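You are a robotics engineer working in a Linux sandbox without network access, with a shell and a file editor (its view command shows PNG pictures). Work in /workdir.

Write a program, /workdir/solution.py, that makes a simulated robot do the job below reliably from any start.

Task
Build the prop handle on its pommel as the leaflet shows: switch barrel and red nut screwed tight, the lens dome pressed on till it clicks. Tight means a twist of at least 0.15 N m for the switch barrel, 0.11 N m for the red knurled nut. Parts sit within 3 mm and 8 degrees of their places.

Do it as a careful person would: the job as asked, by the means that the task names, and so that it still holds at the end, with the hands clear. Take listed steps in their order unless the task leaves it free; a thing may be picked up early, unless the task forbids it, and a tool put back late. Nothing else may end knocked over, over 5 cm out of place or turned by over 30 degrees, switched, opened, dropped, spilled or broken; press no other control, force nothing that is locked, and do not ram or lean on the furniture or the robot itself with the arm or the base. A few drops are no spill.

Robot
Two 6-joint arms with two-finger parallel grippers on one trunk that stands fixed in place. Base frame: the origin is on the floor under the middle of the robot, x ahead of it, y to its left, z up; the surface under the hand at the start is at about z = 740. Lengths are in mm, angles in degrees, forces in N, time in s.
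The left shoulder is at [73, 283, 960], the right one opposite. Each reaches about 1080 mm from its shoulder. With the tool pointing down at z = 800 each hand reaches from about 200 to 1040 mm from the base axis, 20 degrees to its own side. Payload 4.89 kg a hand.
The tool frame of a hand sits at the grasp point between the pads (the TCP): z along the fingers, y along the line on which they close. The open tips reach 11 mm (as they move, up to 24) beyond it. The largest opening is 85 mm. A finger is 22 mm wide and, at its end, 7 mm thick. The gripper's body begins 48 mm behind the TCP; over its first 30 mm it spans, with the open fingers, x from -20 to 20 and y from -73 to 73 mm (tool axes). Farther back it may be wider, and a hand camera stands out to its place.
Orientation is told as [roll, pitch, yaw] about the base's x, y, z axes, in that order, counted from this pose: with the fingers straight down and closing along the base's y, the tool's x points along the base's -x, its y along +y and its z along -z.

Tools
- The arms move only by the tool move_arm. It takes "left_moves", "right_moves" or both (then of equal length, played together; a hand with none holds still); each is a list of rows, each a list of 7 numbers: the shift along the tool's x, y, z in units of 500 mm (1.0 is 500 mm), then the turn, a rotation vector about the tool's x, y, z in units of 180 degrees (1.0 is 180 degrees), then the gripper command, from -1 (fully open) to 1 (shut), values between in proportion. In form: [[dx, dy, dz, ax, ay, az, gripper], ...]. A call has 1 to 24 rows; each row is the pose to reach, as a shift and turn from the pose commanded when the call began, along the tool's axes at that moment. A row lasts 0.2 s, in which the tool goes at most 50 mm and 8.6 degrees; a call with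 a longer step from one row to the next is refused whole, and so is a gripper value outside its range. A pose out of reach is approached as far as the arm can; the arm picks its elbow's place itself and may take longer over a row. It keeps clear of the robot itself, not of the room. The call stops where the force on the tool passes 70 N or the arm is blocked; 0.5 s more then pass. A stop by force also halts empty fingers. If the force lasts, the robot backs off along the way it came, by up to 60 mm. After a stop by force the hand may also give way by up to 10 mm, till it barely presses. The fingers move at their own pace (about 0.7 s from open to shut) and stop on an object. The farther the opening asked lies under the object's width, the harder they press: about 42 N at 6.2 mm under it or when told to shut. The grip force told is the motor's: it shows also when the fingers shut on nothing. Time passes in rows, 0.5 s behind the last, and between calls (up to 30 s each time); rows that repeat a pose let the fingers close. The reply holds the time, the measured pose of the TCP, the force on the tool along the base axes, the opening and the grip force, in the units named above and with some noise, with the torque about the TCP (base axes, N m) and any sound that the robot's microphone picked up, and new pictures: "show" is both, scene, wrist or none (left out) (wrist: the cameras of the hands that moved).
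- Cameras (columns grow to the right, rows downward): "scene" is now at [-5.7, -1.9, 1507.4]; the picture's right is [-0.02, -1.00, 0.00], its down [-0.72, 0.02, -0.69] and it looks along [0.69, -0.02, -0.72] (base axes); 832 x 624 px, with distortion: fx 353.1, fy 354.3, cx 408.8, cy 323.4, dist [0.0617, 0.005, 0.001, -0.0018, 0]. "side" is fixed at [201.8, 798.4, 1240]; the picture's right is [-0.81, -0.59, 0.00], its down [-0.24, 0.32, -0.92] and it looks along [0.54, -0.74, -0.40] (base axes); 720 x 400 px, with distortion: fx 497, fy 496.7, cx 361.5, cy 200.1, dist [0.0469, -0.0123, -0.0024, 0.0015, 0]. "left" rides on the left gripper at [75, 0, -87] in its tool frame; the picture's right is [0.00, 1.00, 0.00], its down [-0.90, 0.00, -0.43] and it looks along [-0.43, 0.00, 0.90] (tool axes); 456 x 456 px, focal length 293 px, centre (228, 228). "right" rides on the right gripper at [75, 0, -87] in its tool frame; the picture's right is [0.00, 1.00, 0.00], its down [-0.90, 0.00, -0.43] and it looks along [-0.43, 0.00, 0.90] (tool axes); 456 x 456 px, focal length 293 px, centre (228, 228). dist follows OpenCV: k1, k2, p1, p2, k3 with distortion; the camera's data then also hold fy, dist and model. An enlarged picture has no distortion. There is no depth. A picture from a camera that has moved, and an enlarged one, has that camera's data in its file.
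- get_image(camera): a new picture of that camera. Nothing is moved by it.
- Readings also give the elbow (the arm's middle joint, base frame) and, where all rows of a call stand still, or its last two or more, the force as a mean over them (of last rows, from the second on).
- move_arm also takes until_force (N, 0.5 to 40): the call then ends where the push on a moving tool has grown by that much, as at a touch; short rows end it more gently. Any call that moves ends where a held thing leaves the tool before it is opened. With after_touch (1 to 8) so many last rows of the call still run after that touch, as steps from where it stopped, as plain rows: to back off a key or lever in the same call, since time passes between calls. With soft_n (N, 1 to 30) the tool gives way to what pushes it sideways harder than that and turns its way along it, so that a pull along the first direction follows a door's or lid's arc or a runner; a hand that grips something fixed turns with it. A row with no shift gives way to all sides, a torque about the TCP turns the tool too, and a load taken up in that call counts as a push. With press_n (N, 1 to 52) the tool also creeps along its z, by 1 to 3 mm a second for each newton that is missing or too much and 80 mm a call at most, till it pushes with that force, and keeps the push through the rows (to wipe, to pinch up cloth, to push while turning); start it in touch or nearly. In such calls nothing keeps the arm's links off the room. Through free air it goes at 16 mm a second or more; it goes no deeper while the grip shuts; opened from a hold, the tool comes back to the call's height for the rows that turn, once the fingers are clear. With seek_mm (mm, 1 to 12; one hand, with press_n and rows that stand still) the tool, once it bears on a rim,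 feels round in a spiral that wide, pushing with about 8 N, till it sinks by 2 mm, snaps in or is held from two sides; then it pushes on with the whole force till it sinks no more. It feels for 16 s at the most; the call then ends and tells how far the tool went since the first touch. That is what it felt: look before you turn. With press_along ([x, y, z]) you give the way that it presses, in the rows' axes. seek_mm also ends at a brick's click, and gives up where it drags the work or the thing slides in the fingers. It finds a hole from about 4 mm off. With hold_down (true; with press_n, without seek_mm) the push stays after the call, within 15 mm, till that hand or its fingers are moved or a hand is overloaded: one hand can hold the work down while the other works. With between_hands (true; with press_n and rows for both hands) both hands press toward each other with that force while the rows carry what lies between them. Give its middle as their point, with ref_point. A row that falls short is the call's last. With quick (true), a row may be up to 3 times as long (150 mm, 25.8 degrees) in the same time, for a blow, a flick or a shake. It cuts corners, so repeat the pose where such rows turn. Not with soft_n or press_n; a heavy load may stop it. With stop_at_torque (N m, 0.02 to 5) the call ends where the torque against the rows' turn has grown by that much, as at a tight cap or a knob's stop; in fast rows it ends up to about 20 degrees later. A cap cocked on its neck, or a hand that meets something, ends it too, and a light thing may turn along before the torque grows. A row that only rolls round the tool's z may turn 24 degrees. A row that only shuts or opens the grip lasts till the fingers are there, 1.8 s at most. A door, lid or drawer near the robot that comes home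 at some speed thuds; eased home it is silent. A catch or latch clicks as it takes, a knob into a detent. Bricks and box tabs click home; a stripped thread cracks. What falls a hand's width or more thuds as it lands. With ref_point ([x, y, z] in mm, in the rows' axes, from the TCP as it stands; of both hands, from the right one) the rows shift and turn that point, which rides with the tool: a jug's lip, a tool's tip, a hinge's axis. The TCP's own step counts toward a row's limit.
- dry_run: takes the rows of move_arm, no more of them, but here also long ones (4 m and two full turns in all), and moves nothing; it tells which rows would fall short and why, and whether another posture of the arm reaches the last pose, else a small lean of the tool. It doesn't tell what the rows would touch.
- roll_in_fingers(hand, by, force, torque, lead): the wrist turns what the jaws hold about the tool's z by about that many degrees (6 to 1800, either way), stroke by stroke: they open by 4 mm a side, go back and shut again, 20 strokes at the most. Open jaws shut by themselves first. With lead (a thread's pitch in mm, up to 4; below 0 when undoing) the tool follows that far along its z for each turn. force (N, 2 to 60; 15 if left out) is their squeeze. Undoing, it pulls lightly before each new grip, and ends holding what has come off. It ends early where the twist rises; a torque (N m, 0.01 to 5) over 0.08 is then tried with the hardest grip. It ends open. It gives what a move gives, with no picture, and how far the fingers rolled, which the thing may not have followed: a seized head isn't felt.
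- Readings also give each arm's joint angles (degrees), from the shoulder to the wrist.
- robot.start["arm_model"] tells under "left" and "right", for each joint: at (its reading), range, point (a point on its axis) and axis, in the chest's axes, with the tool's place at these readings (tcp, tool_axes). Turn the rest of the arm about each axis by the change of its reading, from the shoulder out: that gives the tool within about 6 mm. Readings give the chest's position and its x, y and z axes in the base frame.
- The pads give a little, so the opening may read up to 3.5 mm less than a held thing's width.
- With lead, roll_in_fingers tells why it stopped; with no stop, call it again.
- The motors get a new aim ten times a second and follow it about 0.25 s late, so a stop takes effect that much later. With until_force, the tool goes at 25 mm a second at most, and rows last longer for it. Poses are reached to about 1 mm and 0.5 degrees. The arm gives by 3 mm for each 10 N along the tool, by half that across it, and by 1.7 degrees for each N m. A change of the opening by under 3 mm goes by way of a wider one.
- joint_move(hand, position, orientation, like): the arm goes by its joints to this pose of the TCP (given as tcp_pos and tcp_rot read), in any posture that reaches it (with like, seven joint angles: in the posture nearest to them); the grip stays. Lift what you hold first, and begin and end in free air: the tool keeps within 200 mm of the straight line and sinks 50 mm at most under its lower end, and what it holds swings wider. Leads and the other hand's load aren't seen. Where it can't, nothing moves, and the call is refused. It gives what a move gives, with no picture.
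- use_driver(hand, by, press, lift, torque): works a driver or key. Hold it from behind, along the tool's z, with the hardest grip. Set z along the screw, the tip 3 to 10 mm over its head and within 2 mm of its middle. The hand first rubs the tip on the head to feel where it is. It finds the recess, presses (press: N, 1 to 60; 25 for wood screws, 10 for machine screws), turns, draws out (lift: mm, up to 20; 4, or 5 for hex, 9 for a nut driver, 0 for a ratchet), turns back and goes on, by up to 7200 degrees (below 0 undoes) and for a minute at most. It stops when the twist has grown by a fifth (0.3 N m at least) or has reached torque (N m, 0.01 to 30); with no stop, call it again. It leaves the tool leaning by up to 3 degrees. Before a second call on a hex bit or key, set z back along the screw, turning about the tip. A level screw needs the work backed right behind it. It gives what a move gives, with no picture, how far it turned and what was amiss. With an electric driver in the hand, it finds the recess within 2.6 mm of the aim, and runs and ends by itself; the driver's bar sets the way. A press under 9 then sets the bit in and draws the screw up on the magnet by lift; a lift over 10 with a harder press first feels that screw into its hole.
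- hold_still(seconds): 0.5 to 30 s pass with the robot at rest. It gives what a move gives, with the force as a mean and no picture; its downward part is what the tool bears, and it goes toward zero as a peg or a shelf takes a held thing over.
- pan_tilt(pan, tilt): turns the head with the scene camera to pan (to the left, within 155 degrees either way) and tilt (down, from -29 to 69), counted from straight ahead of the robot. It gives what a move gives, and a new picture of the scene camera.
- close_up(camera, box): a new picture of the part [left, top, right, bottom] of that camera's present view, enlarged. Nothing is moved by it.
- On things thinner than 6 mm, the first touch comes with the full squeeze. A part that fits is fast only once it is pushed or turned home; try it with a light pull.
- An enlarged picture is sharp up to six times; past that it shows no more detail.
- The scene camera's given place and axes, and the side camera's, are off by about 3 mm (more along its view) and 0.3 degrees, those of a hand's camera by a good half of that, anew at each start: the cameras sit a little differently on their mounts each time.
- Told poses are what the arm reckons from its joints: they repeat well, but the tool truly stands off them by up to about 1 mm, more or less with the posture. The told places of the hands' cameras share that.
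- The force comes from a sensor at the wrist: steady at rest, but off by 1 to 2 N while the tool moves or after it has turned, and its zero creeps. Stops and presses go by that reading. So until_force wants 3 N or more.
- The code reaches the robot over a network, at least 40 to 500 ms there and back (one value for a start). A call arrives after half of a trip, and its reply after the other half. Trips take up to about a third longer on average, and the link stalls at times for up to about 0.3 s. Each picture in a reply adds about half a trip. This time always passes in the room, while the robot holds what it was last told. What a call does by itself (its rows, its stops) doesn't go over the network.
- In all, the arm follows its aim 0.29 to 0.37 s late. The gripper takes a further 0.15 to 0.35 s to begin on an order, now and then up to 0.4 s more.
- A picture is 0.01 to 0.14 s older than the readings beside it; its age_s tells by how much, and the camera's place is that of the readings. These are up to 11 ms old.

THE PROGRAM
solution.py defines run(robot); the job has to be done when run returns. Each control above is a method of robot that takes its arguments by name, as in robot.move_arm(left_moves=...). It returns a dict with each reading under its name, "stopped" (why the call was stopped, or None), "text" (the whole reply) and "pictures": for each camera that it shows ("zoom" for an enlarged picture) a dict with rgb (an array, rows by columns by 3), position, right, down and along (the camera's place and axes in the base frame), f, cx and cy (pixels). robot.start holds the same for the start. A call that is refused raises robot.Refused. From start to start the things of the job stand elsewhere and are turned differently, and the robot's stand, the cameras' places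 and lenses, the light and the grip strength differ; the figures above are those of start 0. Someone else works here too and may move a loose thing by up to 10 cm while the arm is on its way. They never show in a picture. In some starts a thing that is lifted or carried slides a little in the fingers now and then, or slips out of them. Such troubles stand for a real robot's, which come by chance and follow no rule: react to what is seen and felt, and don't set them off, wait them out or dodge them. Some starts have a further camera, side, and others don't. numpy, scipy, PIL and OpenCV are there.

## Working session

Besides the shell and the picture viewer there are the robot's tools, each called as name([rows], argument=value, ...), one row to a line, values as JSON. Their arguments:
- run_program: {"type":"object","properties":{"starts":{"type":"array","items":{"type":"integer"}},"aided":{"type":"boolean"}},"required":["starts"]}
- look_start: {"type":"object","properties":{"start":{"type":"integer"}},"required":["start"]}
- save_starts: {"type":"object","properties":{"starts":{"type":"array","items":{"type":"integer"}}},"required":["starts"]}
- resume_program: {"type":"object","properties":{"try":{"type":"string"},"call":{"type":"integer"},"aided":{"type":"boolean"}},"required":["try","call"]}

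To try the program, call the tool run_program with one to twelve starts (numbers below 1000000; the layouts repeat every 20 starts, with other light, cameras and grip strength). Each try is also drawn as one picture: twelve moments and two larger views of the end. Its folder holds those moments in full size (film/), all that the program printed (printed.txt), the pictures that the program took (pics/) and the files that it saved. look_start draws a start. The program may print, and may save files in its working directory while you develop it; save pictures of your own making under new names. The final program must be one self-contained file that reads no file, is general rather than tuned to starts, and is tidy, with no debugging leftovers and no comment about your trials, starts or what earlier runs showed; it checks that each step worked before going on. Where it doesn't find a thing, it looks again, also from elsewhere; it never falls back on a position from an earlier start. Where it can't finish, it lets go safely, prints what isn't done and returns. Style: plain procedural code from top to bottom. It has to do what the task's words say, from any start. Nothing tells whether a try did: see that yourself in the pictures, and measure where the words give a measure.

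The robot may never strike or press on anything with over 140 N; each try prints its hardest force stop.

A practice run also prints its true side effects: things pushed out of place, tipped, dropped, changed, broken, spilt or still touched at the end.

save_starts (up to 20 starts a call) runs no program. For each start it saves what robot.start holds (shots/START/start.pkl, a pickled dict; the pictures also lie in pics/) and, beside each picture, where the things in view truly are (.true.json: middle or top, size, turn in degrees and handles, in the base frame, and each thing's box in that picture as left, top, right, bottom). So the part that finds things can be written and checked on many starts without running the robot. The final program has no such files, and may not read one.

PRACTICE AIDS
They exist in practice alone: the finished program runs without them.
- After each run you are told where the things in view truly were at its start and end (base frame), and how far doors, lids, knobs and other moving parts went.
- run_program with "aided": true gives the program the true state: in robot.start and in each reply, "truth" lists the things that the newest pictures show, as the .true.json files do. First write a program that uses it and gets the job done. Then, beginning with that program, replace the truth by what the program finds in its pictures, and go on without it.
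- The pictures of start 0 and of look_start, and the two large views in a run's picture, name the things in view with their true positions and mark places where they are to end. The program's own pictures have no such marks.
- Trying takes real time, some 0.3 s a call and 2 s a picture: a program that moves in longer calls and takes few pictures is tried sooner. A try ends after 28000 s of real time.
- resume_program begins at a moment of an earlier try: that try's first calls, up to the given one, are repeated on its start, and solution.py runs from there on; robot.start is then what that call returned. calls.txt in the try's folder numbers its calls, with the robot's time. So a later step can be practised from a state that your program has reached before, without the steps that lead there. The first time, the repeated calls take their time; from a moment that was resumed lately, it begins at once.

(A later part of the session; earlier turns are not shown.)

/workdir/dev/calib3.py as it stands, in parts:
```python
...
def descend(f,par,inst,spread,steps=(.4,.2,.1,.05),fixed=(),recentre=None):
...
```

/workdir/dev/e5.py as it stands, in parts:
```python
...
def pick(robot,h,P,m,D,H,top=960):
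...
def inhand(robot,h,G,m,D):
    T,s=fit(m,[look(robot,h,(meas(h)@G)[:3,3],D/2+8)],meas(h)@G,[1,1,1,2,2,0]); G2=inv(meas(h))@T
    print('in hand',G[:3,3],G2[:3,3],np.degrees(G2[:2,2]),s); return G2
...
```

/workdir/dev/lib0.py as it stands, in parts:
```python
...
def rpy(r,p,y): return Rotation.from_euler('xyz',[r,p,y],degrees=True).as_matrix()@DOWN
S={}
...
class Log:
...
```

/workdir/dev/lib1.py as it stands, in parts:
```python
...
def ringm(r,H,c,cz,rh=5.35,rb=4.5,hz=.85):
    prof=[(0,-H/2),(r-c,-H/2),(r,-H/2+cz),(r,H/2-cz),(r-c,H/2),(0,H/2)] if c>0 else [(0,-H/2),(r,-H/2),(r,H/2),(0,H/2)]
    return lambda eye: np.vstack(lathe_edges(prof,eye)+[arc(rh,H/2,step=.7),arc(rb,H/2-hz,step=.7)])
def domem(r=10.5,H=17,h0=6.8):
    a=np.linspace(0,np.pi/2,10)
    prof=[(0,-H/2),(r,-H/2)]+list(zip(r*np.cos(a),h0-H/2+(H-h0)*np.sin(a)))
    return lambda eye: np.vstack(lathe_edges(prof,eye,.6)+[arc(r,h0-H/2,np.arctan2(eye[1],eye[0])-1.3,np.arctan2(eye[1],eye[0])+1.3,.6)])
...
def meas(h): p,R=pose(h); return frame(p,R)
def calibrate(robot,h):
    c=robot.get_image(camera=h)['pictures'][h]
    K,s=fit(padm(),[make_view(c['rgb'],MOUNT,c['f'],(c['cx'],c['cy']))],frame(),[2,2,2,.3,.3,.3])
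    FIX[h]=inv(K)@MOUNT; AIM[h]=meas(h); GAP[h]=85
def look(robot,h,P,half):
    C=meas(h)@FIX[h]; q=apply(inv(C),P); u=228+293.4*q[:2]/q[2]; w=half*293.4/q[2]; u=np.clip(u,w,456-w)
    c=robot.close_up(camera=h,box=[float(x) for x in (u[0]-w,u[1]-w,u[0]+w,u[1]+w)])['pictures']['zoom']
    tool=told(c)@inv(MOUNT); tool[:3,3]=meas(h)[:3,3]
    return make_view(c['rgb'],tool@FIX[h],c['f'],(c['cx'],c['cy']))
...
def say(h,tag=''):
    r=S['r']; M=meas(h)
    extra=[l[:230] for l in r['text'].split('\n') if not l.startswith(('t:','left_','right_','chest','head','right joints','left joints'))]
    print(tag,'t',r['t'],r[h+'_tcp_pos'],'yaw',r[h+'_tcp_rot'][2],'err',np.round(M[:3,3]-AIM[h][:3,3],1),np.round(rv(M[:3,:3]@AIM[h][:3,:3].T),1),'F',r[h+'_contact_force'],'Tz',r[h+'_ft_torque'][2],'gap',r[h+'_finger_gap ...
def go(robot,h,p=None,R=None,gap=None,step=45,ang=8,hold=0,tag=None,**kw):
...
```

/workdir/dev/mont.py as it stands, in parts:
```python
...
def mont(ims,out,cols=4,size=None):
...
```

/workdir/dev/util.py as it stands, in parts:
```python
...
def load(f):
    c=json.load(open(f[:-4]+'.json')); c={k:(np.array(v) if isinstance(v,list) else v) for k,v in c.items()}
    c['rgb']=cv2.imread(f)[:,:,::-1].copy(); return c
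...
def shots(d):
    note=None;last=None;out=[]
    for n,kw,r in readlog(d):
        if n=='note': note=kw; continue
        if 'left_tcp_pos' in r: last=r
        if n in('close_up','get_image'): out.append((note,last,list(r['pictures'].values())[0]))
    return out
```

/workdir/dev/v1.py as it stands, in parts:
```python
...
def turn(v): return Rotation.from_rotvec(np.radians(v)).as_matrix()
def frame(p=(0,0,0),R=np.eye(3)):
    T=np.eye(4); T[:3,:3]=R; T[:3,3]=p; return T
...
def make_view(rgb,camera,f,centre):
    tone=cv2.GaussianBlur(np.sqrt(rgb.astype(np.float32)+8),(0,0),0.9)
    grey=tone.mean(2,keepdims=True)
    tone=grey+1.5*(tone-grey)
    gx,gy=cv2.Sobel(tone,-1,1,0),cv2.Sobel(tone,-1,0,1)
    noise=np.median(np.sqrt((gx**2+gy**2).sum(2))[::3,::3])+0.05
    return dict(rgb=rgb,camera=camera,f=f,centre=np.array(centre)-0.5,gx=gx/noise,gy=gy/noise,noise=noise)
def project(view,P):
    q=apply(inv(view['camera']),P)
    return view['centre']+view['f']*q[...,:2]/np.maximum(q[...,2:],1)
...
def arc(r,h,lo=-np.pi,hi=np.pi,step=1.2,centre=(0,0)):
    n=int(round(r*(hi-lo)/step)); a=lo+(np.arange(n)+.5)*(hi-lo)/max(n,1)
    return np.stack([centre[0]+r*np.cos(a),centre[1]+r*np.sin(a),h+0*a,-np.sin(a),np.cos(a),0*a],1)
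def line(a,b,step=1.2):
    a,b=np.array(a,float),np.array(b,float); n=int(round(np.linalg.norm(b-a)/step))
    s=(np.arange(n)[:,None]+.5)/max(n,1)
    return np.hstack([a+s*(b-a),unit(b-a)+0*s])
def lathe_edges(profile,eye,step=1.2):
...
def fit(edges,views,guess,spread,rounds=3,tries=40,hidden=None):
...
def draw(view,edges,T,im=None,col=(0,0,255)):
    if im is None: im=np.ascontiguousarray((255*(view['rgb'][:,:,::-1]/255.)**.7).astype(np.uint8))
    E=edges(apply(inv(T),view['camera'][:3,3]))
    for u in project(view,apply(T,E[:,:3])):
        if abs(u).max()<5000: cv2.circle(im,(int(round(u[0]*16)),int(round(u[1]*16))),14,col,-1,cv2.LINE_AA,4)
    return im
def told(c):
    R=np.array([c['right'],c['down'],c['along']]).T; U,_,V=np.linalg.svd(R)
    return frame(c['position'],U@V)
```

View /tmp/m.png

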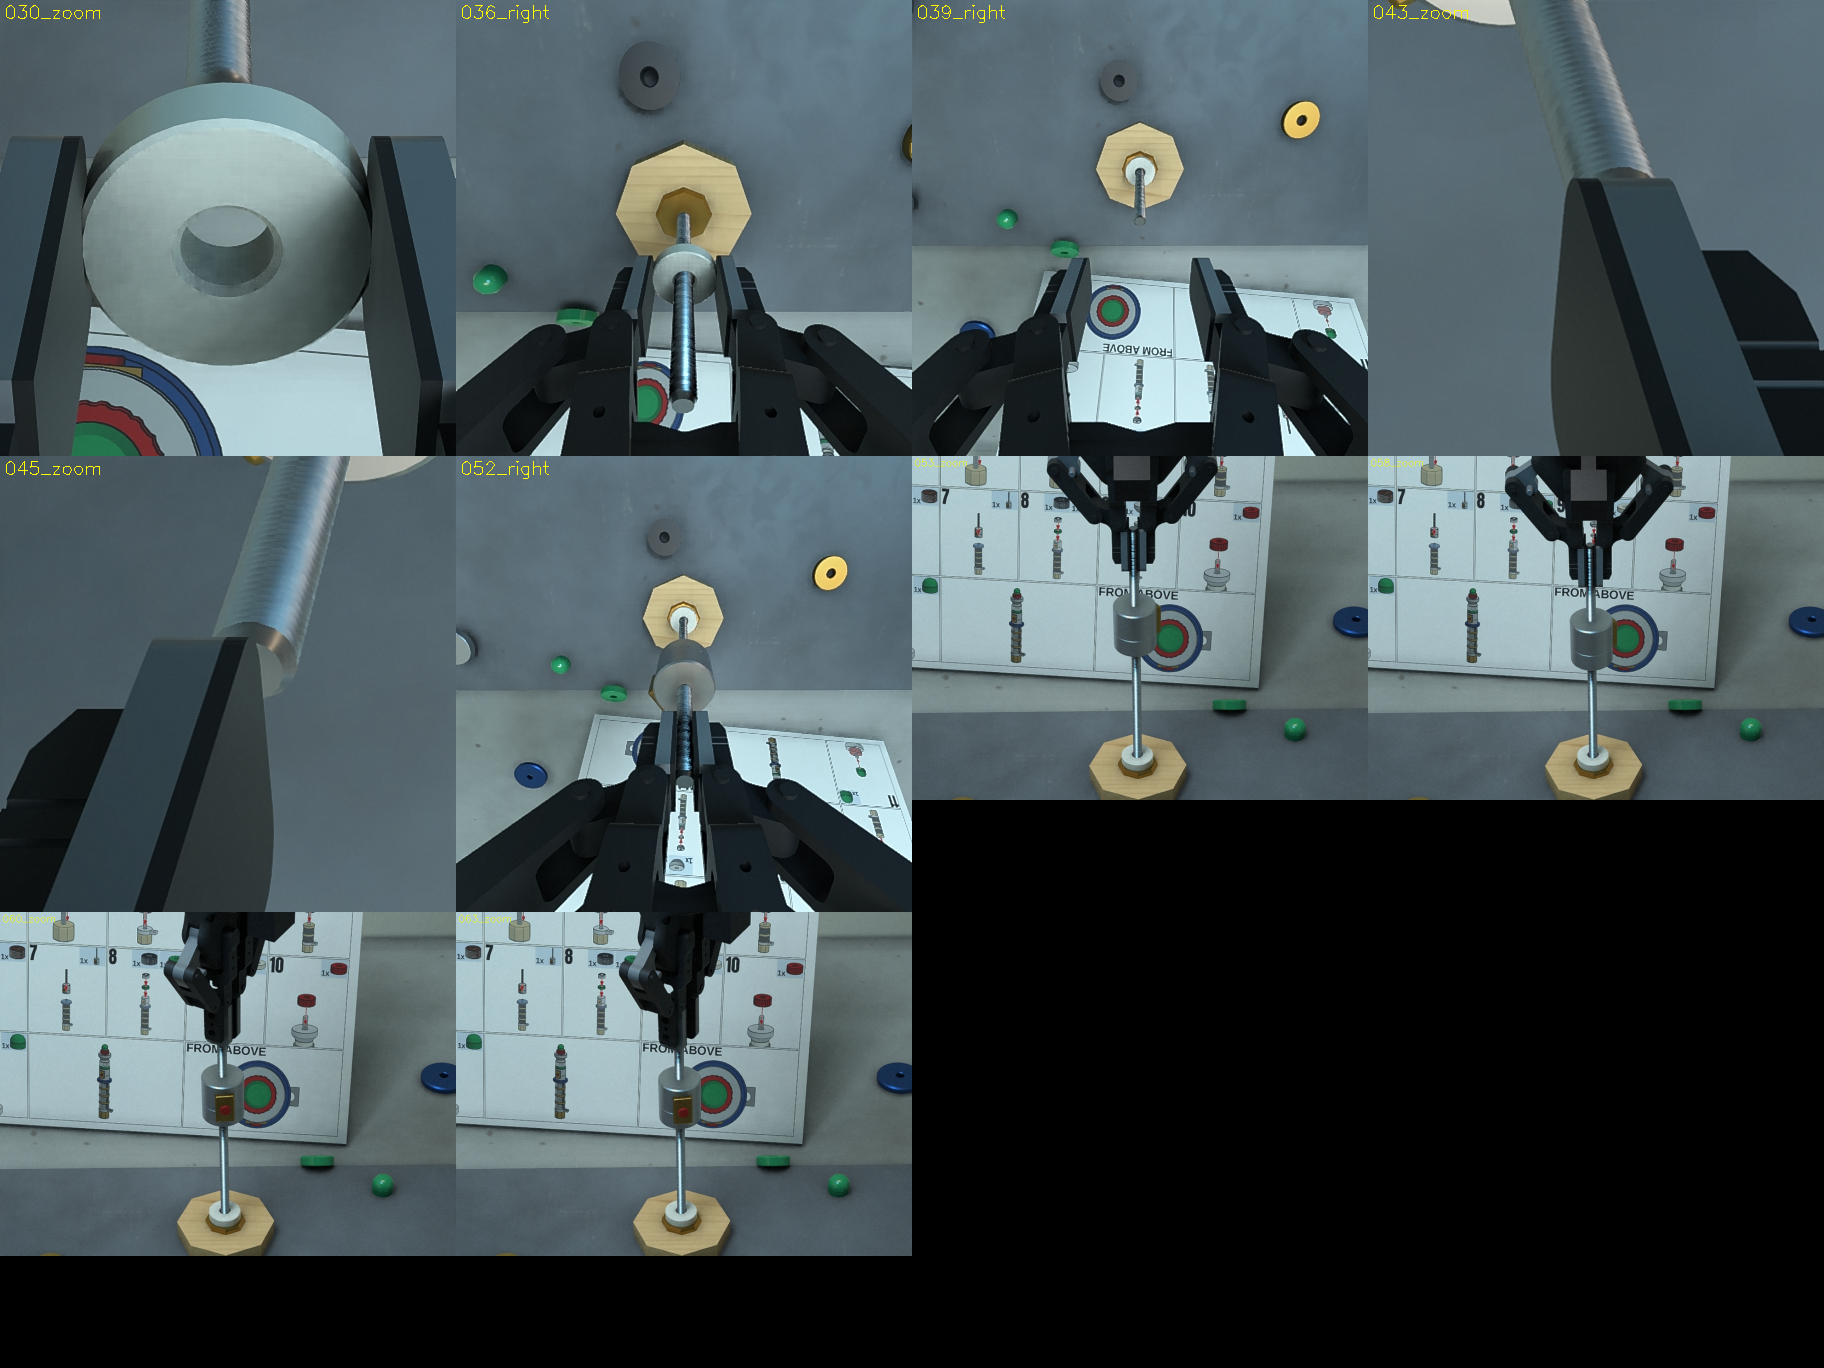

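```bash
cd /workdir && tail -4 runs/007_start0/calls.txt
cat > dev/e6.py <<'EOF'
def run(robot):
    robot=Log(robot)
    S['r']=robot.start if 'right_tcp_pos' in robot.start else robot.hold_still(seconds=.5); h='right'; AIM[h]=meas(h); GAP[h]=14
    tr=lambda:print([(t['name'][:5],t['centre'],t['yaw'],t['tilt'],t['foot_top_z']) for t in robot.close_up(camera='scene',box=[330,200,470,305])['truth'] if t['centre'][2]>770])
    AIM[h]=frame([787.5,-2.1,991.4],rpy(0,0,-120))
    for k in range(4):
        go(robot,h,R=rpy(0,0,150),ang=23,gap=16); go(robot,h,gap=0,tag='shut')
        go(robot,h,AIM[h][:3,3]-[0,0,1.25*.75],R=rpy(0,0,15),ang=15,stop_at_torque=.1,tag='turn')
        if S['r']['stopped']: break
        go(robot,h,R=rpy(0,0,-120),ang=15,stop_at_torque=.1,tag='turn')
        if S['r']['stopped']: break
        go(robot,h,gap=16); go(robot,h,R=rpy(0,0,15),ang=23)
    AIM[h]=meas(h); go(robot,h,gap=40); tr()
    go(robot,h,[770,-2,1050]); go(robot,h,[700,-100,1050],rpy(0,0,0),gap=85,hold=1); A=AIM[h]; calibrate(robot,h); AIM[h]=A
    tip=np.array([787.5,-2,998.]); V=[]
    for d in[(-10,-20,50),(-10,20,50)]:
        go(robot,h,tip+d,rpy(0,0,0),hold=1); V.append(look(robot,h,tip,20))
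    U,s=fit(tipm,V,frame(tip),[1,1,3,.1,.1,0],rounds=4); tip=U[:3,3]; print('tip',tip,s)
    m=ringm(14.2,12,.4,1.1,5,4.25); G=pick(robot,h,[639,-332,757],m,29,10,1050)
    go(robot,h,tip+[0,0,45],hold=1); G=inhand(robot,h,G,m,29)
    off=-AIM[h][:3,:3]@G[:3,3]+[0,0,6]
    go(robot,h,tip+off+[0,0,3],tag='over'); go(robot,h,tip+off+[0,0,-12],step=1.5,until_force=5,tag='on'); tr()
    go(robot,h,R=rpy(0,0,-120),ang=20,press_n=4,tag='turn'); tr()
    go(robot,h,gap=38); tr()
    for k in range(5):
        go(robot,h,R=rpy(0,0,15),ang=23); go(robot,h,R=rpy(0,0,150),ang=23); go(robot,h,gap=0)
        go(robot,h,AIM[h][:3,3]-[0,0,1.25*.375],R=rpy(0,0,15),ang=20,stop_at_torque=.1)
        go(robot,h,AIM[h][:3,3]-[0,0,1.25*.375],R=rpy(0,0,-120),ang=20,stop_at_torque=.1,tag='turn')
        go(robot,h,gap=38)
    tr(); go(robot,h,tip+[0,0,50]); go(robot,h,R=rpy(0,0,0),ang=23)
    m=domem(); G=pick(robot,h,[849,-155,759.5],m,21,18,1030)
    go(robot,h,tip+[0,0,45],hold=1); G=inhand(robot,h,G,m,21)
    off=-AIM[h][:3,:3]@G[:3,3]+[0,0,8.5]
    go(robot,h,tip+off+[0,0,3],tag='over'); go(robot,h,tip+off+[0,0,-12],step=1.5,until_force=4,tag='on'); tr()
    for n in(10,20,30):
        go(robot,h,hold=6,press_n=n,tag='press')
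    tr(); go(robot,h,gap=40); go(robot,h,tip+[0,0,60]); tr()
EOF
(sed 's/def project(/def project0(/' dev/lib0.py; cat dev/v1.py dev/lib1.py; sed '/^def run/,$d' dev/e5.py; cat dev/e6.py) > solution.py
cat > dev/calib5.py <<'EOF'
from calib3 import *
def collm(r,H,c,cz,w,L,zt,xh,rh):
    b=ringm(r,H,c,cz,5.35,4.5,.85)
    lug=np.vstack([line((18,w,zt),(L,w,zt),.6),line((18,-w,zt),(L,-w,zt),.6),line((L,-w,zt),(L,w,zt),.6),arc(rh,zt,step=.6,centre=(xh,0))])
    return lambda eye:np.vstack([b(eye),lug])
def barm(r,H,c,cz,hs,tip):
    return lambda eye:np.vstack(lathe_edges([(0,-H),(r-c,-H),(r,cz-H),(r,-cz),(r-c,0),(0,0)],eye)+lathe_edges([(0,0),(3.95,0),(3.95,tip-2.15),(3.05,tip),(0,tip)],eye)+[arc(r,-hs,np.arctan2(eye[1],eye[0])-1.3,np.arctan2(eye[1],eye[0])+1.3)])
ci=[];bi=[]
cp=[17.75,10,.55,.8,7,31.5,3,25,3.5]; bp=[17.75,38,.8,.8,22,73]
for d in ('005_start1','005_start10','005_start13'):
    sh=[s for s in shots(d) if s[0][0]=='part']
    for a,b in zip(sh[::2],sh[1::2]):
        t=a[0][2]; vs=[make_view(c['rgb'],told(c),c['f'],(c['cx'],c['cy'])) for n,r,c in(a,b)]
        R=turn([0,0,t['yaw']])
        if 'collar' in t['name']:
            T,s=fit(collm(*cp),vs,frame(t['centre']-R@[6.5,0,0],R),[2,2,2,1,1,2],rounds=4); ci+=[[[v],T] for v in vs]
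        if 'barrel' in t['name']:
            T,s=fit(barm(*bp),vs,frame(t['centre']+R@[0,1.5,-17],R),[2,2,2,.3,.3,0],rounds=4); bi+=[[[v],T] for v in vs]
for f in('003','005'):
    c=load(f'/workdir/runs/003_start0/pics/{f}_zoom.png'); v=make_view(c['rgb'],told(c),c['f'],(c['cx'],c['cy']))
    bi.append([[v],fit(barm(*bp),[v],frame([641,-215.5,789],turn([0,0,34])),[2,2,2,.3,.3,0],rounds=4)[0]])
cp=descend(collm,cp,ci,[.5,.5,.5,.5,.5,.5],steps=(.8,.4,.2,.1,.05),fixed=(0,))
bp=descend(barm,bp,bi,[1,1,1,.2,.2,0],steps=(1.5,.8,.4,.2,.1))
ims=[draw(ci[4][0][0],collm(*cp),ci[4][1])]+[draw(b[0][0],barm(*bp),b[1]) for b in (bi[0],bi[2],bi[-1])]
mont(ims,'/tmp/m.png',4)
# leaflet and mat from hand-picked corners
s=load('/workdir/runs/002_start0/pics/001_zoom.png'); sd=load('/workdir/shots/0/pics/000_side.png')
print('leaf BL',onz(s,(79,531),741),'BR',onz(s,(724,568),741))
print('TL',tri([(s,(66,37)),(sd,(136+2,109+1))]),'TR',tri([(s,(757,67)),(sd,(302,84))]))
m=load('/workdir/runs/002_start0/pics/007_zoom.png'); print('mat',onz(m,(576,38),751),onz(m,(747,550),751))
m=load('/workdir/runs/004_start0/pics/002_zoom.png'); print('mat',onz(m,(1380-832,812-627),751),onz(m,(1424-832,655-627),751),'table',onz(m,(924-832,906-627),740))
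m=load('/workdir/runs/004_start19/pics/004_zoom.png'); print('mat19',onz(m,(251,936-627),751),'table',onz(m,(730,1048-627),740),onz(m,(550,630-627),740))
m=load('/workdir/runs/002_start0/pics/006_zoom.png'); print('holder',onz(m,(233,412),769.4),onz(m,(465,410),769.4))
EOF
cd dev; python3 calib5.py
```

```text
49 59.0 s move_arm
50 59.1 s close_up
51 110.5 s roll_in_fingers
52 110.6 s close_up
[17.75 10.    0.55  0.8   7.   30.7   2.2  24.2   3.5 ] 0.668
[17.75 10.    0.55  0.8   6.6  30.7   2.6  24.2   3.5 ] 0.729
[17.75 10.    0.55  0.8   6.8  30.5   2.8  24.2   3.5 ] 0.768
[17.75 10.1   0.55  0.8   6.7  30.5   2.8  24.2   3.6 ] 0.786
[17.75 10.1   0.55  0.8   6.75 30.5   2.8  24.25  3.6 ] 0.79
[17.75 39.5   0.8   0.8  25.   71.5 ] 0.635
[17.75 40.3   0.8   0.8  25.   71.5 ] 0.643
[17.75 40.3   0.8   1.2  25.4  71.1 ] 0.666
[17.75 40.7   0.8   1.2  25.4  71.1 ] 0.672
[17.75 40.7   0.8   1.2  25.4  71.1 ] 0.674
leaf BL [985.28 296.58 741.  ] BR [ 937.09 -125.03  741.  ]
TL [1122.78  275.92 1010.72] TR [1070.56 -139.56 1008.06]
mat [ 888.78 -357.88  751.  ] [ 610.12 -356.3   751.  ]
mat [614.41 358.82 751.  ] [755.51 362.5  751.  ] table [555.73 625.19 740.  ]
mat19 [ 517.94 -315.51  751.  ] table [ 458.49 -580.67  740.  ] [ 801.82 -583.62  740.  ]
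holder [792.38  47.12 769.4 ] [791.43 -43.35 769.4 ]
```

View /tmp/m.png

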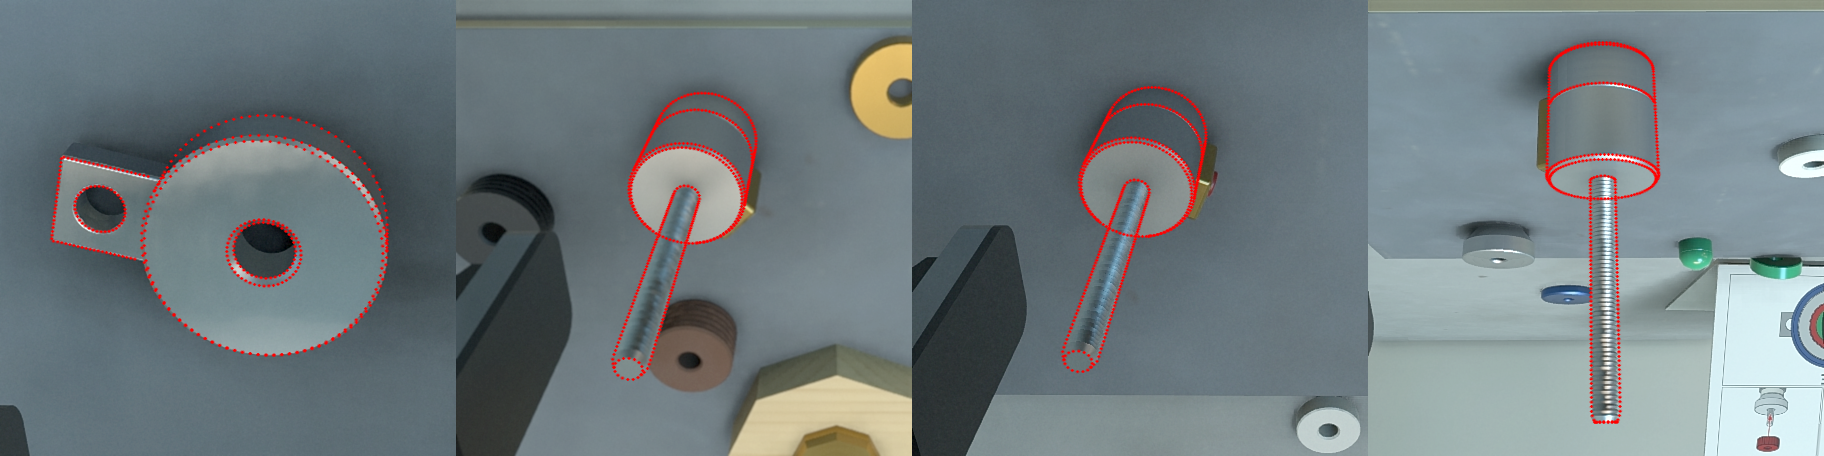

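resume_program(try="007_start0", call=51, aided=true)

```text
start 0: the program ran to its end; ended at 262 s after 98 calls; force stops 0; side effects: none; picture: runs/008_start0/film.png
truly, at the start (base frame, mm): belt collar middle [596.0, 353.0, 752.0], turned 157.0 degrees; leather grip ring middle [753.0, 337.0, 760.0], turned -173.0 degrees; brass spacer middle [737.0, 406.0, 744.0], turned -115.0 degrees; leather grip ring middle [650.0, 279.0, 760.0], turned -19.0 degrees; brass spacer middle [581.0, -76.0, 744.0], turned 135.0 degrees; leather grip ring middle [858.0, 320.0, 760.0], turned -61.0 degrees; brass spacer middle [742.0, 158.0, 755.0], turned -19.0 degrees; leather grip ring middle [574.0, 110.0, 749.0], turned 132.0 degrees; blue guard middle [1041.0, -242.0, 744.0], turned 141.0 degrees; green light ring middle [892.0, -94.0, 754.0], turned -80.0 degrees; finned neck middle [707.0, -21.0, 758.0], turned 75.0 degrees; white ring middle [706.0, -124.0, 755.0], turned -89.0 degrees; flared emitter middle [823.0, -274.0, 760.0], turned -107.0 degrees; switch barrel middle [642.0, -217.0, 806.0], turned 34.0 degrees; red knurled nut middle [639.0, -332.0, 757.0], turned 45.0 degrees; green lens dome middle [849.0, -155.0, 759.0], turned -7.0 degrees
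truly, at the end (base frame, mm): belt collar middle [595.0, 353.0, 752.0], turned 157.0 degrees; leather grip ring middle [753.0, 337.0, 760.0], turned -173.0 degrees; brass spacer middle [737.0, 406.0, 744.0], turned -115.0 degrees; leather grip ring middle [650.0, 279.0, 760.0], turned -19.0 degrees; brass spacer middle [581.0, -76.0, 744.0], turned 135.0 degrees; leather grip ring middle [858.0, 320.0, 760.0], turned -61.0 degrees; brass spacer middle [742.0, 158.0, 755.0], turned -19.0 degrees; leather grip ring middle [574.0, 110.0, 749.0], turned 132.0 degrees; blue guard middle [1041.0, -242.0, 744.0], turned 141.0 degrees; green light ring middle [893.0, -94.0, 753.0], turned -80.0 degrees; finned neck middle [707.0, -21.0, 758.0], turned 75.0 degrees; white ring middle [788.0, -2.0, 779.0], turned -91.0 degrees; flared emitter middle [823.0, -274.0, 760.0], turned -107.0 degrees; switch barrel middle [789.0, -3.0, 944.0], turned 45.0 degrees; red knurled nut middle [788.0, -2.0, 986.0], turned 13.0 degrees; green lens dome middle [789.0, -2.0, 1000.0], turned -7.0 degrees
 -120.1 err [-0.3 -0.6 -2.7] [-0.   0.4 -0.1] F [2.1, -6.7, -2.9] Tz -0.04 gap 28.8 42.1
turn t 221.6 [788.2, -2.4, 1004.4] yaw -119.9 err [-0.3 -0.2 -3. ] [0.1 0.3 0.1] F [1.4, -5.6, -4.0] Tz -0.04 gap 28.8 42.7
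turn t 232.7 [787.7, -2.2, 1003.8] yaw -120.1 err [-0.8 -0.  -2.6] [ 0.   0.2 -0.1] F [1.3, -5.5, -0.5] Tz -0.03 gap 28.8 42.1
[('white', [788.0, -2.0, 779.0], -91.0, 0, [775.0, 783.0]), ('switc', [789.0, -3.0, 944.0], 44.0, 0, [889.0, 1000.0]), ('red k', [788.0, -2.0, 986.0], 13.0, 0, [980.0, 992.0])]
seen [ 848.45 -155.05  760.53] 0.7158894996506917
pre t 242.1 [848.7, -155.2, 793.4] yaw 0.4 err [ 0.3 -0.2 -2.9] [0.2 0.  0.4] F [-0.7, -1.0, -0.9] Tz 0.01 gap 37.6 0.0
down t 243.6 [848.8, -155.3, 773.9] yaw 0.3 err [ 0.4 -0.3 -2.4] [0.1 0.  0.3] F [0.4, -0.3, 1.3] Tz -0.02 gap 37.6 0.0
shut t 245.1 [848.9, -155.1, 775.3] yaw 0.3 err [ 0.5 -0.1 -1. ] [0.  0.  0.3] F [-1.3, -0.6, 5.1] Tz -0.02 gap 20.8 41.6
in hand [ 0.35  0.23 13.37] [ 1.29  0.03 12.99] [-1.38 -0.51] 0.5543943963432919
over t 249.9 [788.6, -3.0, 1021.6] yaw 0.3 err [-0.4 -0.8 -2.8] [0.1 0.  0.3] F [-0.3, -0.4, -0.5] Tz -0.01 gap 20.8 41.7
on t 251.8 [788.5, -2.5, 1016.1] yaw 0.3 err [-0.5 -0.3  6.7] [0.1 0.  0.3] F [0.1, 0.2, 0.5] Tz 0.0 gap 20.8 41.7 stopped in row 6 (right hand): the force on the tool changed by as much as was asked; the commanded pose now lies on the row's line, as far along as the tool got
[('white', [788.0, -2.0, 779.0], -91.0, 0, [775.0, 783.0]), ('switc', [789.0, -4.0, 944.0], 44.0, 0, [889.0, 1000.0]), ('red k', [788.0, -2.0, 986.0], 13.0, 0, [980.0, 992.0]), ('green', [789.0, -3.0, 1000.0], -7.0, 0, [992.0, 1009.0])]
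press t 254.1 [788.7, -2.4, 1016.0] yaw 0.3 err [-0.3 -0.2 -0.1] [ 0.2 -0.1  0.3] F [0.0, -0.1, 9.5] Tz 0.01 gap 20.8 41.5
press t 256.2 [788.3, -2.5, 1015.9] yaw 0.3 err [-0.7 -0.3 -0.1] [ 0.2 -0.4  0.3] F [0.1, 0.1, 20.2] Tz 0.0 gap 20.8 41.9
press t 258.3 [788.4, -2.6, 1015.9] yaw 0.3 err [-0.6 -0.4  0. ] [ 0.3 -0.5  0.3] F [0.2, -0.9, 28.9] Tz 0.01 gap 20.8 41.5 heard: snap
[('white', [788.0, -2.0, 779.0], -91.0, 0, [775.0, 783.0]), ('switc', [790.0, -4.0, 944.0], 44.0, 0, [888.0, 999.0]), ('red k', [788.0, -2.0, 986.0], 13.0, 0, [980.0, 992.0]), ('green', [789.0, -3.0, 1000.0], -7.0, 1, [991.0, 1009.0])]
[('white', [788.0, -2.0, 779.0], -91.0, 0, [775.0, 783.0]), ('switc', [789.0, -3.0, 944.0], 45.0, 0, [889.0, 1000.0]), ('red k', [788.0, -2.0, 986.0], 13.0, 0, [980.0, 992.0]), ('green', [789.0, -2.0, 1000.0], -7.0, 0, [992.0, 1009.0])]
```

```bash
cd /workdir && d=$(ls -d runs/* | tail -1); echo $d; cut -c1-260 $d/printed.txt | head -n -8
```

```text
runs/008_start0
shut t 113.5 [787.6, -3.1, 991.3] yaw -154.5 err [ 0.1 -1.  -0.1] [ 0.   0.2 55.5] F [1.9, -5.7, -3.2] Tz -0.03 gap 7.2 41.7
turn t 114.4 [787.5, -3.7, 991.4] yaw -154.5 err [ 0.  -1.6  0.9] [  -0.2    0.1 -169.5] F [0.1, 1.5, -0.6] Tz 0.01 gap 7.2 41.9 right hand out of reach, approached as far as the arm can: row 1 (row 1: joint 6 at its end (1 is at the shoulder); short by 1.0 mm
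turn t 115.3 [788.1, -4.5, 991.2] yaw -154.9 err [ 0.6 -2.4  0.7] [  0.1   0.4 -34.9] F [-1.0, 1.3, 0.1] Tz 0.03 gap 7.2 41.9 right hand out of reach, approached as far as the arm can: row 1 (row 1: joint 6 at its end (1 is at the shoulder); short by 1.0 mm an
shut t 121.7 [788.6, -4.6, 991.7] yaw 115.3 err [ 1.1 -2.5  1.2] [ -0.2   0.2 -34.7] F [-4.8, 12.3, 7.3] Tz 0.15 gap 7.2 41.6
turn t 124.5 [788.2, -4.4, 991.5] yaw -19.9 err [ 0.7 -2.3  2. ] [  0.1   0.3 -34.9] F [1.9, -6.3, -0.2] Tz -0.05 gap 7.2 41.8
turn t 127.0 [787.9, -4.8, 991.0] yaw -155.1 err [ 0.4 -2.7  1.5] [  0.2   0.5 -35.1] F [1.5, -4.3, 0.1] Tz -0.03 gap 7.2 41.0
shut t 133.5 [788.0, -4.9, 990.3] yaw 115.1 err [ 0.5 -2.8  0.8] [ -0.1   0.1 -34.9] F [-2.6, 7.3, 3.5] Tz 0.07 gap 7.2 42.1
turn t 136.1 [787.7, -4.7, 990.1] yaw -19.9 err [ 0.2 -2.6  1.5] [  0.3   0.2 -34.9] F [2.5, -5.4, -1.3] Tz -0.03 gap 7.2 41.4
turn t 138.6 [787.8, -4.3, 989.7] yaw -154.8 err [ 0.3 -2.2  1.1] [  0.    0.4 -34.8] F [1.7, -4.3, -1.5] Tz -0.05 gap 7.2 42.1
shut t 145.0 [788.0, -4.5, 989.3] yaw 115.1 err [ 0.5 -2.4  0.7] [ -0.1   0.  -34.9] F [-2.1, 6.8, 3.6] Tz 0.05 gap 7.2 41.9
turn t 146.7 [788.0, -4.1, 989.2] yaw 53.1 err [ 0.5 -2.   1.6] [ 0.3  0.5 38.1] F [0.5, -2.1, -1.5] Tz -0.11 gap 7.6 42.2 stopped in row 6 (right hand): the torque grew by the amount asked; the commanded pose is now the measured one
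[('white', [788.0, -2.0, 779.0], -85.0, 0, [775.0, 783.0]), ('switc', [789.0, -3.0, 944.0], 51.0, 0, [889.0, 1000.0])]
tip [787.75  -2.13 999.86] 0.6804899708077409
seen [ 637.9  -331.85  758.32] 0.547019846346815
pre t 162.5 [638.7, -332.8, 797.5] yaw 0.1 err [ 0.8 -1.   0.2] [-0.1 -0.   0.1] F [1.7, -4.9, -2.4] Tz -0.04 gap 44.8 0.2
down t 164.1 [638.7, -332.9, 777.7] yaw 0.1 err [ 0.8 -1.1  0.4] [-0.1 -0.   0.1] F [0.2, -1.0, 0.1] Tz 0.0 gap 44.8 0.1
shut t 166.2 [638.7, -332.9, 777.4] yaw 0.1 err [ 0.8 -1.1  0.1] [-0.1 -0.   0.1] F [0.1, -0.5, -0.1] Tz -0.01 gap 28.8 41.6
in hand [ 0.8   1.09 19.38] [ 0.78  0.06 19.28] [-0.22 -0.31] 0.5356865809201317
over t 172.2 [788.5, -2.3, 1029.0] yaw 0.1 err [-0.  -0.1  0.9] [-0.1 -0.   0.1] F [0.6, -0.6, -0.1] Tz -0.01 gap 28.8 41.7
on t 174.9 [788.4, -2.2, 1013.0] yaw 0.1 err [-0.1 -0.  -0.1] [-0.1 -0.   0.1] F [-0.7, 0.2, 0.0] Tz 0.01 gap 28.8 42.1
[('white', [788.0, -2.0, 779.0], -85.0, 0, [775.0, 783.0]), ('switc', [790.0, -3.0, 944.0], 51.0, 0, [889.0, 1000.0]), ('red k', [789.0, -2.0, 993.0], 45.0, 0, [987.0, 999.0])]
turn t 177.0 [788.3, -2.5, 1011.1] yaw -120.2 err [-0.2 -0.3 -2. ] [-0.2  0.2 -0.2] F [1.7, -6.0, 2.1] Tz -0.05 gap 28.8 41.9
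[('white', [788.0, -2.0, 779.0], -89.0, 0, [775.0, 783.0]), ('switc', [790.0, -4.0, 944.0], 46.0, 0, [888.0, 1000.0]), ('red k', [789.0, -2.0, 991.0], -76.0, 0, [984.0, 997.0])]
[('white', [788.0, -2.0, 779.0], -89.0, 0, [775.0, 783.0]), ('switc', [789.0, -4.0, 944.0], 46.0, 0, [889.0, 1000.0]), ('red k', [788.0, -2.0, 991.0], -76.0, 0, [984.0, 997.0])]
turn t 188.7 [787.8, -2.3, 1007.7] yaw -120.0 err [-0.7 -0.1 -2.5] [-0.1  0.3 -0. ] F [2.5, -5.3, -0.4] Tz -0.06 gap 28.8 42.0
turn t 199.3 [788.3, -2.6, 1006.2] yaw -120.0 err [-0.2 -0.4 -3. ] [-0.   0.4 -0. ] F [2.5, -5.9, -3.2] Tz -0.05 gap 28.8 42.2
turn t 210.1 [788.2, -2.8, 1005.6] yaw -120.1 err [-0.3 -0.6 -2.7] [-0.   0.4 -0.1] F [2.1, -6.7, -2.9] Tz -0.04 gap 28.8 42.1
turn t 221.6 [788.2, -2.4, 1004.4] yaw -119.9 err [-0.3 -0.2 -3. ] [0.1 0.3 0.1] F [1.4, -5.6, -4.0] Tz -0.04 gap 28.8 42.7
turn t 232.7 [787.7, -2.2, 1003.8] yaw -120.1 err [-0.8 -0.  -2.6] [ 0.   0.2 -0.1] F [1.3, -5.5, -0.5] Tz -0.03 gap 28.8 42.1
[('white', [788.0, -2.0, 779.0], -91.0, 0, [775.0, 783.0]), ('switc', [789.0, -3.0, 944.0], 44.0, 0, [889.0, 1000.0]), ('red k', [788.0, -2.0, 986.0], 13.0, 0, [980.0, 992.0])]
seen [ 848.45 -155.05  760.53] 0.7158894996506917
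pre t 242.1 [848.7, -155.2, 793.4] yaw 0.4 err [ 0.3 -0.2 -2.9] [0.2 0.  0.4] F [-0.7, -1.0, -0.9] Tz 0.01 gap 37.6 0.0
down t 243.6 [848.8, -155.3, 773.9] yaw 0.3 err [ 0.4 -0.3 -2.4] [0.1 0.  0.3] F [0.4, -0.3, 1.3] Tz -0.02 gap 37.6 0.0
shut t 245.1 [848.9, -155.1, 775.3] yaw 0.3 err [ 0.5 -0.1 -1. ] [0.  0.  0.3] F [-1.3, -0.6, 5.1] Tz -0.02 gap 20.8 41.6
in hand [ 0.35  0.23 13.37] [ 1.29  0.03 12.99] [-1.38 -0.51] 0.5543943963432919
```

```bash
cd /workdir
cat > dev/e7.py <<'EOF'
def run(robot):
    robot=Log(robot)
    S['r']=robot.hold_still(seconds=.5); h='right'; AIM[h]=meas(h); GAP[h]=14
    tr=lambda:print([(t['name'][:5],t['centre'],t['yaw'],t['foot_top_z']) for t in robot.close_up(camera='scene',box=[330,200,470,305])['truth'] if t['centre'][2]>770])
    def spin(a,ang=23,dz=0,**kw): return go(robot,h,AIM[h][:3,3]-[0,0,dz],R=turn([0,0,a])@AIM[h][:3,:3],ang=ang,**kw)
    def tz(): r=S['r']; return (r[h+'_tcp_rot'][2],r[h+'_ft_torque'][2],r[h+'_contact_force'][2],r.get('heard',''))
    def screw(opn,n):
        for k in range(n):
            go(robot,h,gap=opn); y=S['r'][h+'_tcp_rot'][2]; spin((150-y)/2); spin((150-y)/2); a=tz(); go(robot,h,gap=0); b=tz()
            for j in range(2):
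                if spin(-120,15,1.25/3,stop_at_torque=.08)['stopped']: say(h,'stop'); AIM[h]=meas(h); return
            print(a,b,tz(),S['r'][h+'_tcp_pos'])
    screw(16,5); tr()
    for k in range(12): spin(-3,1.5); print(tz(),end=' ')
    tr(); go(robot,h,gap=30); print('open',tz()); tr()
    go(robot,h,[770,-2,1050]); go(robot,h,[700,-100,1050],rpy(0,0,0),gap=85,hold=1,tag='up'); calibrate(robot,h)
    tip=np.array([787.75,-2.1,1000.])
    m=ringm(14.2,12,.4,1.1,5,4.25); G=pick(robot,h,[639,-332,757],m,29,10,1050)
    go(robot,h,tip+[0,0,45],hold=1); G=inhand(robot,h,G,m,29)
    off=-AIM[h][:3,:3]@G[:3,3]+[0,0,6]
    go(robot,h,tip+off+[0,0,3],tag='over'); go(robot,h,tip+off+[0,0,-22],step=1.5,until_force=5,tag='on'); tr()
    spin(-100,15,.35,tag='first')
    screw(38,12); tr()
    for k in range(50):
        spin(-3 if k<20 else -6,3); print(tz(),end=' ')
        if S['r'].get('heard') or S['r'][h+'_tcp_rot'][2]<-140: break
    tr(); go(robot,h,gap=40); print('open',tz()); tr()
    print('\n'*20+' '*1500)
EOF
(sed 's/def project(/def project0(/' dev/lib0.py; cat dev/v1.py dev/lib1.py; sed '/^def run/,$d' dev/e5.py; cat dev/e7.py) > solution.py
```

```text
(no output)
```

resume_program(try="007_start0", call=51, aided=true)

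```text
start 0: the program ran to its end; ended at 337 s after 151 calls; force stops 0; side effects: none; picture: runs/009_start0/film.png
truly, at the start (base frame, mm): belt collar middle [596.0, 353.0, 752.0], turned 157.0 degrees; leather grip ring middle [753.0, 337.0, 760.0], turned -173.0 degrees; brass spacer middle [737.0, 406.0, 744.0], turned -115.0 degrees; leather grip ring middle [650.0, 279.0, 760.0], turned -19.0 degrees; brass spacer middle [581.0, -76.0, 744.0], turned 135.0 degrees; leather grip ring middle [858.0, 320.0, 760.0], turned -61.0 degrees; brass spacer middle [742.0, 158.0, 755.0], turned -19.0 degrees; leather grip ring middle [574.0, 110.0, 749.0], turned 132.0 degrees; blue guard middle [1041.0, -242.0, 744.0], turned 141.0 degrees; green light ring middle [892.0, -94.0, 754.0], turned -80.0 degrees; finned neck middle [707.0, -21.0, 758.0], turned 75.0 degrees; white ring middle [706.0, -124.0, 755.0], turned -89.0 degrees; flared emitter middle [823.0, -274.0, 760.0], turned -107.0 degrees; switch barrel middle [642.0, -217.0, 806.0], turned 34.0 degrees; red knurled nut middle [639.0, -332.0, 757.0], turned 45.0 degrees; green lens dome middle [849.0, -155.0, 759.0], turned -7.0 degrees
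truly, at the end (base frame, mm): belt collar middle [595.0, 353.0, 751.0], turned 157.0 degrees; leather grip ring middle [753.0, 337.0, 760.0], turned -173.0 degrees; brass spacer middle [737.0, 406.0, 744.0], turned -115.0 degrees; leather grip ring middle [650.0, 279.0, 760.0], turned -19.0 degrees; brass spacer middle [581.0, -76.0, 744.0], turned 135.0 degrees; leather grip ring middle [858.0, 320.0, 760.0], turned -61.0 degrees; brass spacer middle [742.0, 158.0, 755.0], turned -19.0 degrees; leather grip ring middle [574.0, 110.0, 749.0], turned 132.0 degrees; blue guard middle [1041.0, -242.0, 744.0], turned 141.0 degrees; green light ring middle [893.0, -94.0, 753.0], turned -80.0 degrees; finned neck middle [707.0, -21.0, 758.0], turned 75.0 degrees; white ring middle [787.0, -2.0, 779.0], turned -91.0 degrees; flared emitter middle [823.0, -274.0, 760.0], turned -107.0 degrees; switch barrel middle [789.0, -4.0, 944.0], turned 30.0 degrees; red knurled nut middle [788.0, -2.0, 983.0], turned 32.0 degrees; green lens dome middle [849.0, -155.0, 759.0], turned -7.0 degrees
 '') (-21.8, 0.21, -1.8, '') (-24.5, 0.31, -1.7, '') (-27.4, 0.45, -1.5, '') (-30.3, 0.44, -1.1, '') (-33.5, 0.39, -2.0, '') (-36.7, 0.31, -2.1, '') (-39.6, 0.23, -1.3, '') (-42.9, 0.19, -2.7, '') (-48.5, 0.4, -1.6, '') (-54.6, 0.39, -2.1, '') (-60.7, 0.25, -2.3, '') (-66.8, 0.15, -2.7, '') (-72.4, 0.33, -2.1, '') (-78.4, 0.36, -3.7, '') (-84.7, 0.21, -2.9, '') (-90.6, 0.21, -3.4, '') (-96.4, 0.46, -3.7, '') (-102.5, 0.31, -3.3, '') (-108.9, 0.19, -3.5, '') (-114.8, 0.29, -4.2, '') (-120.5, 0.39, -4.4, '') (-126.6, 0.26, -3.4, '') (-133.0, 0.16, -3.7, '') (-138.4, 0.39, -4.2, '') (-144.6, 0.36, -4.5, '') [('white', [787.0, -2.0, 779.0], -91.0, [775.0, 783.0]), ('switc', [789.0, -4.0, 944.0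], 30.0, [889.0, 1000.0]), ('red k', [788.0, -2.0, 983.0], 31.0, [977.0, 989.0])]
open (-145.1, -0.08, -4.0, '')
[('white', [787.0, -2.0, 779.0], -91.0, [775.0, 783.0]), ('switc', [789.0, -4.0, 944.0], 30.0, [889.0, 1000.0]), ('red k', [788.0, -2.0, 983.0], 32.0, [977.0, 989.0])]
```

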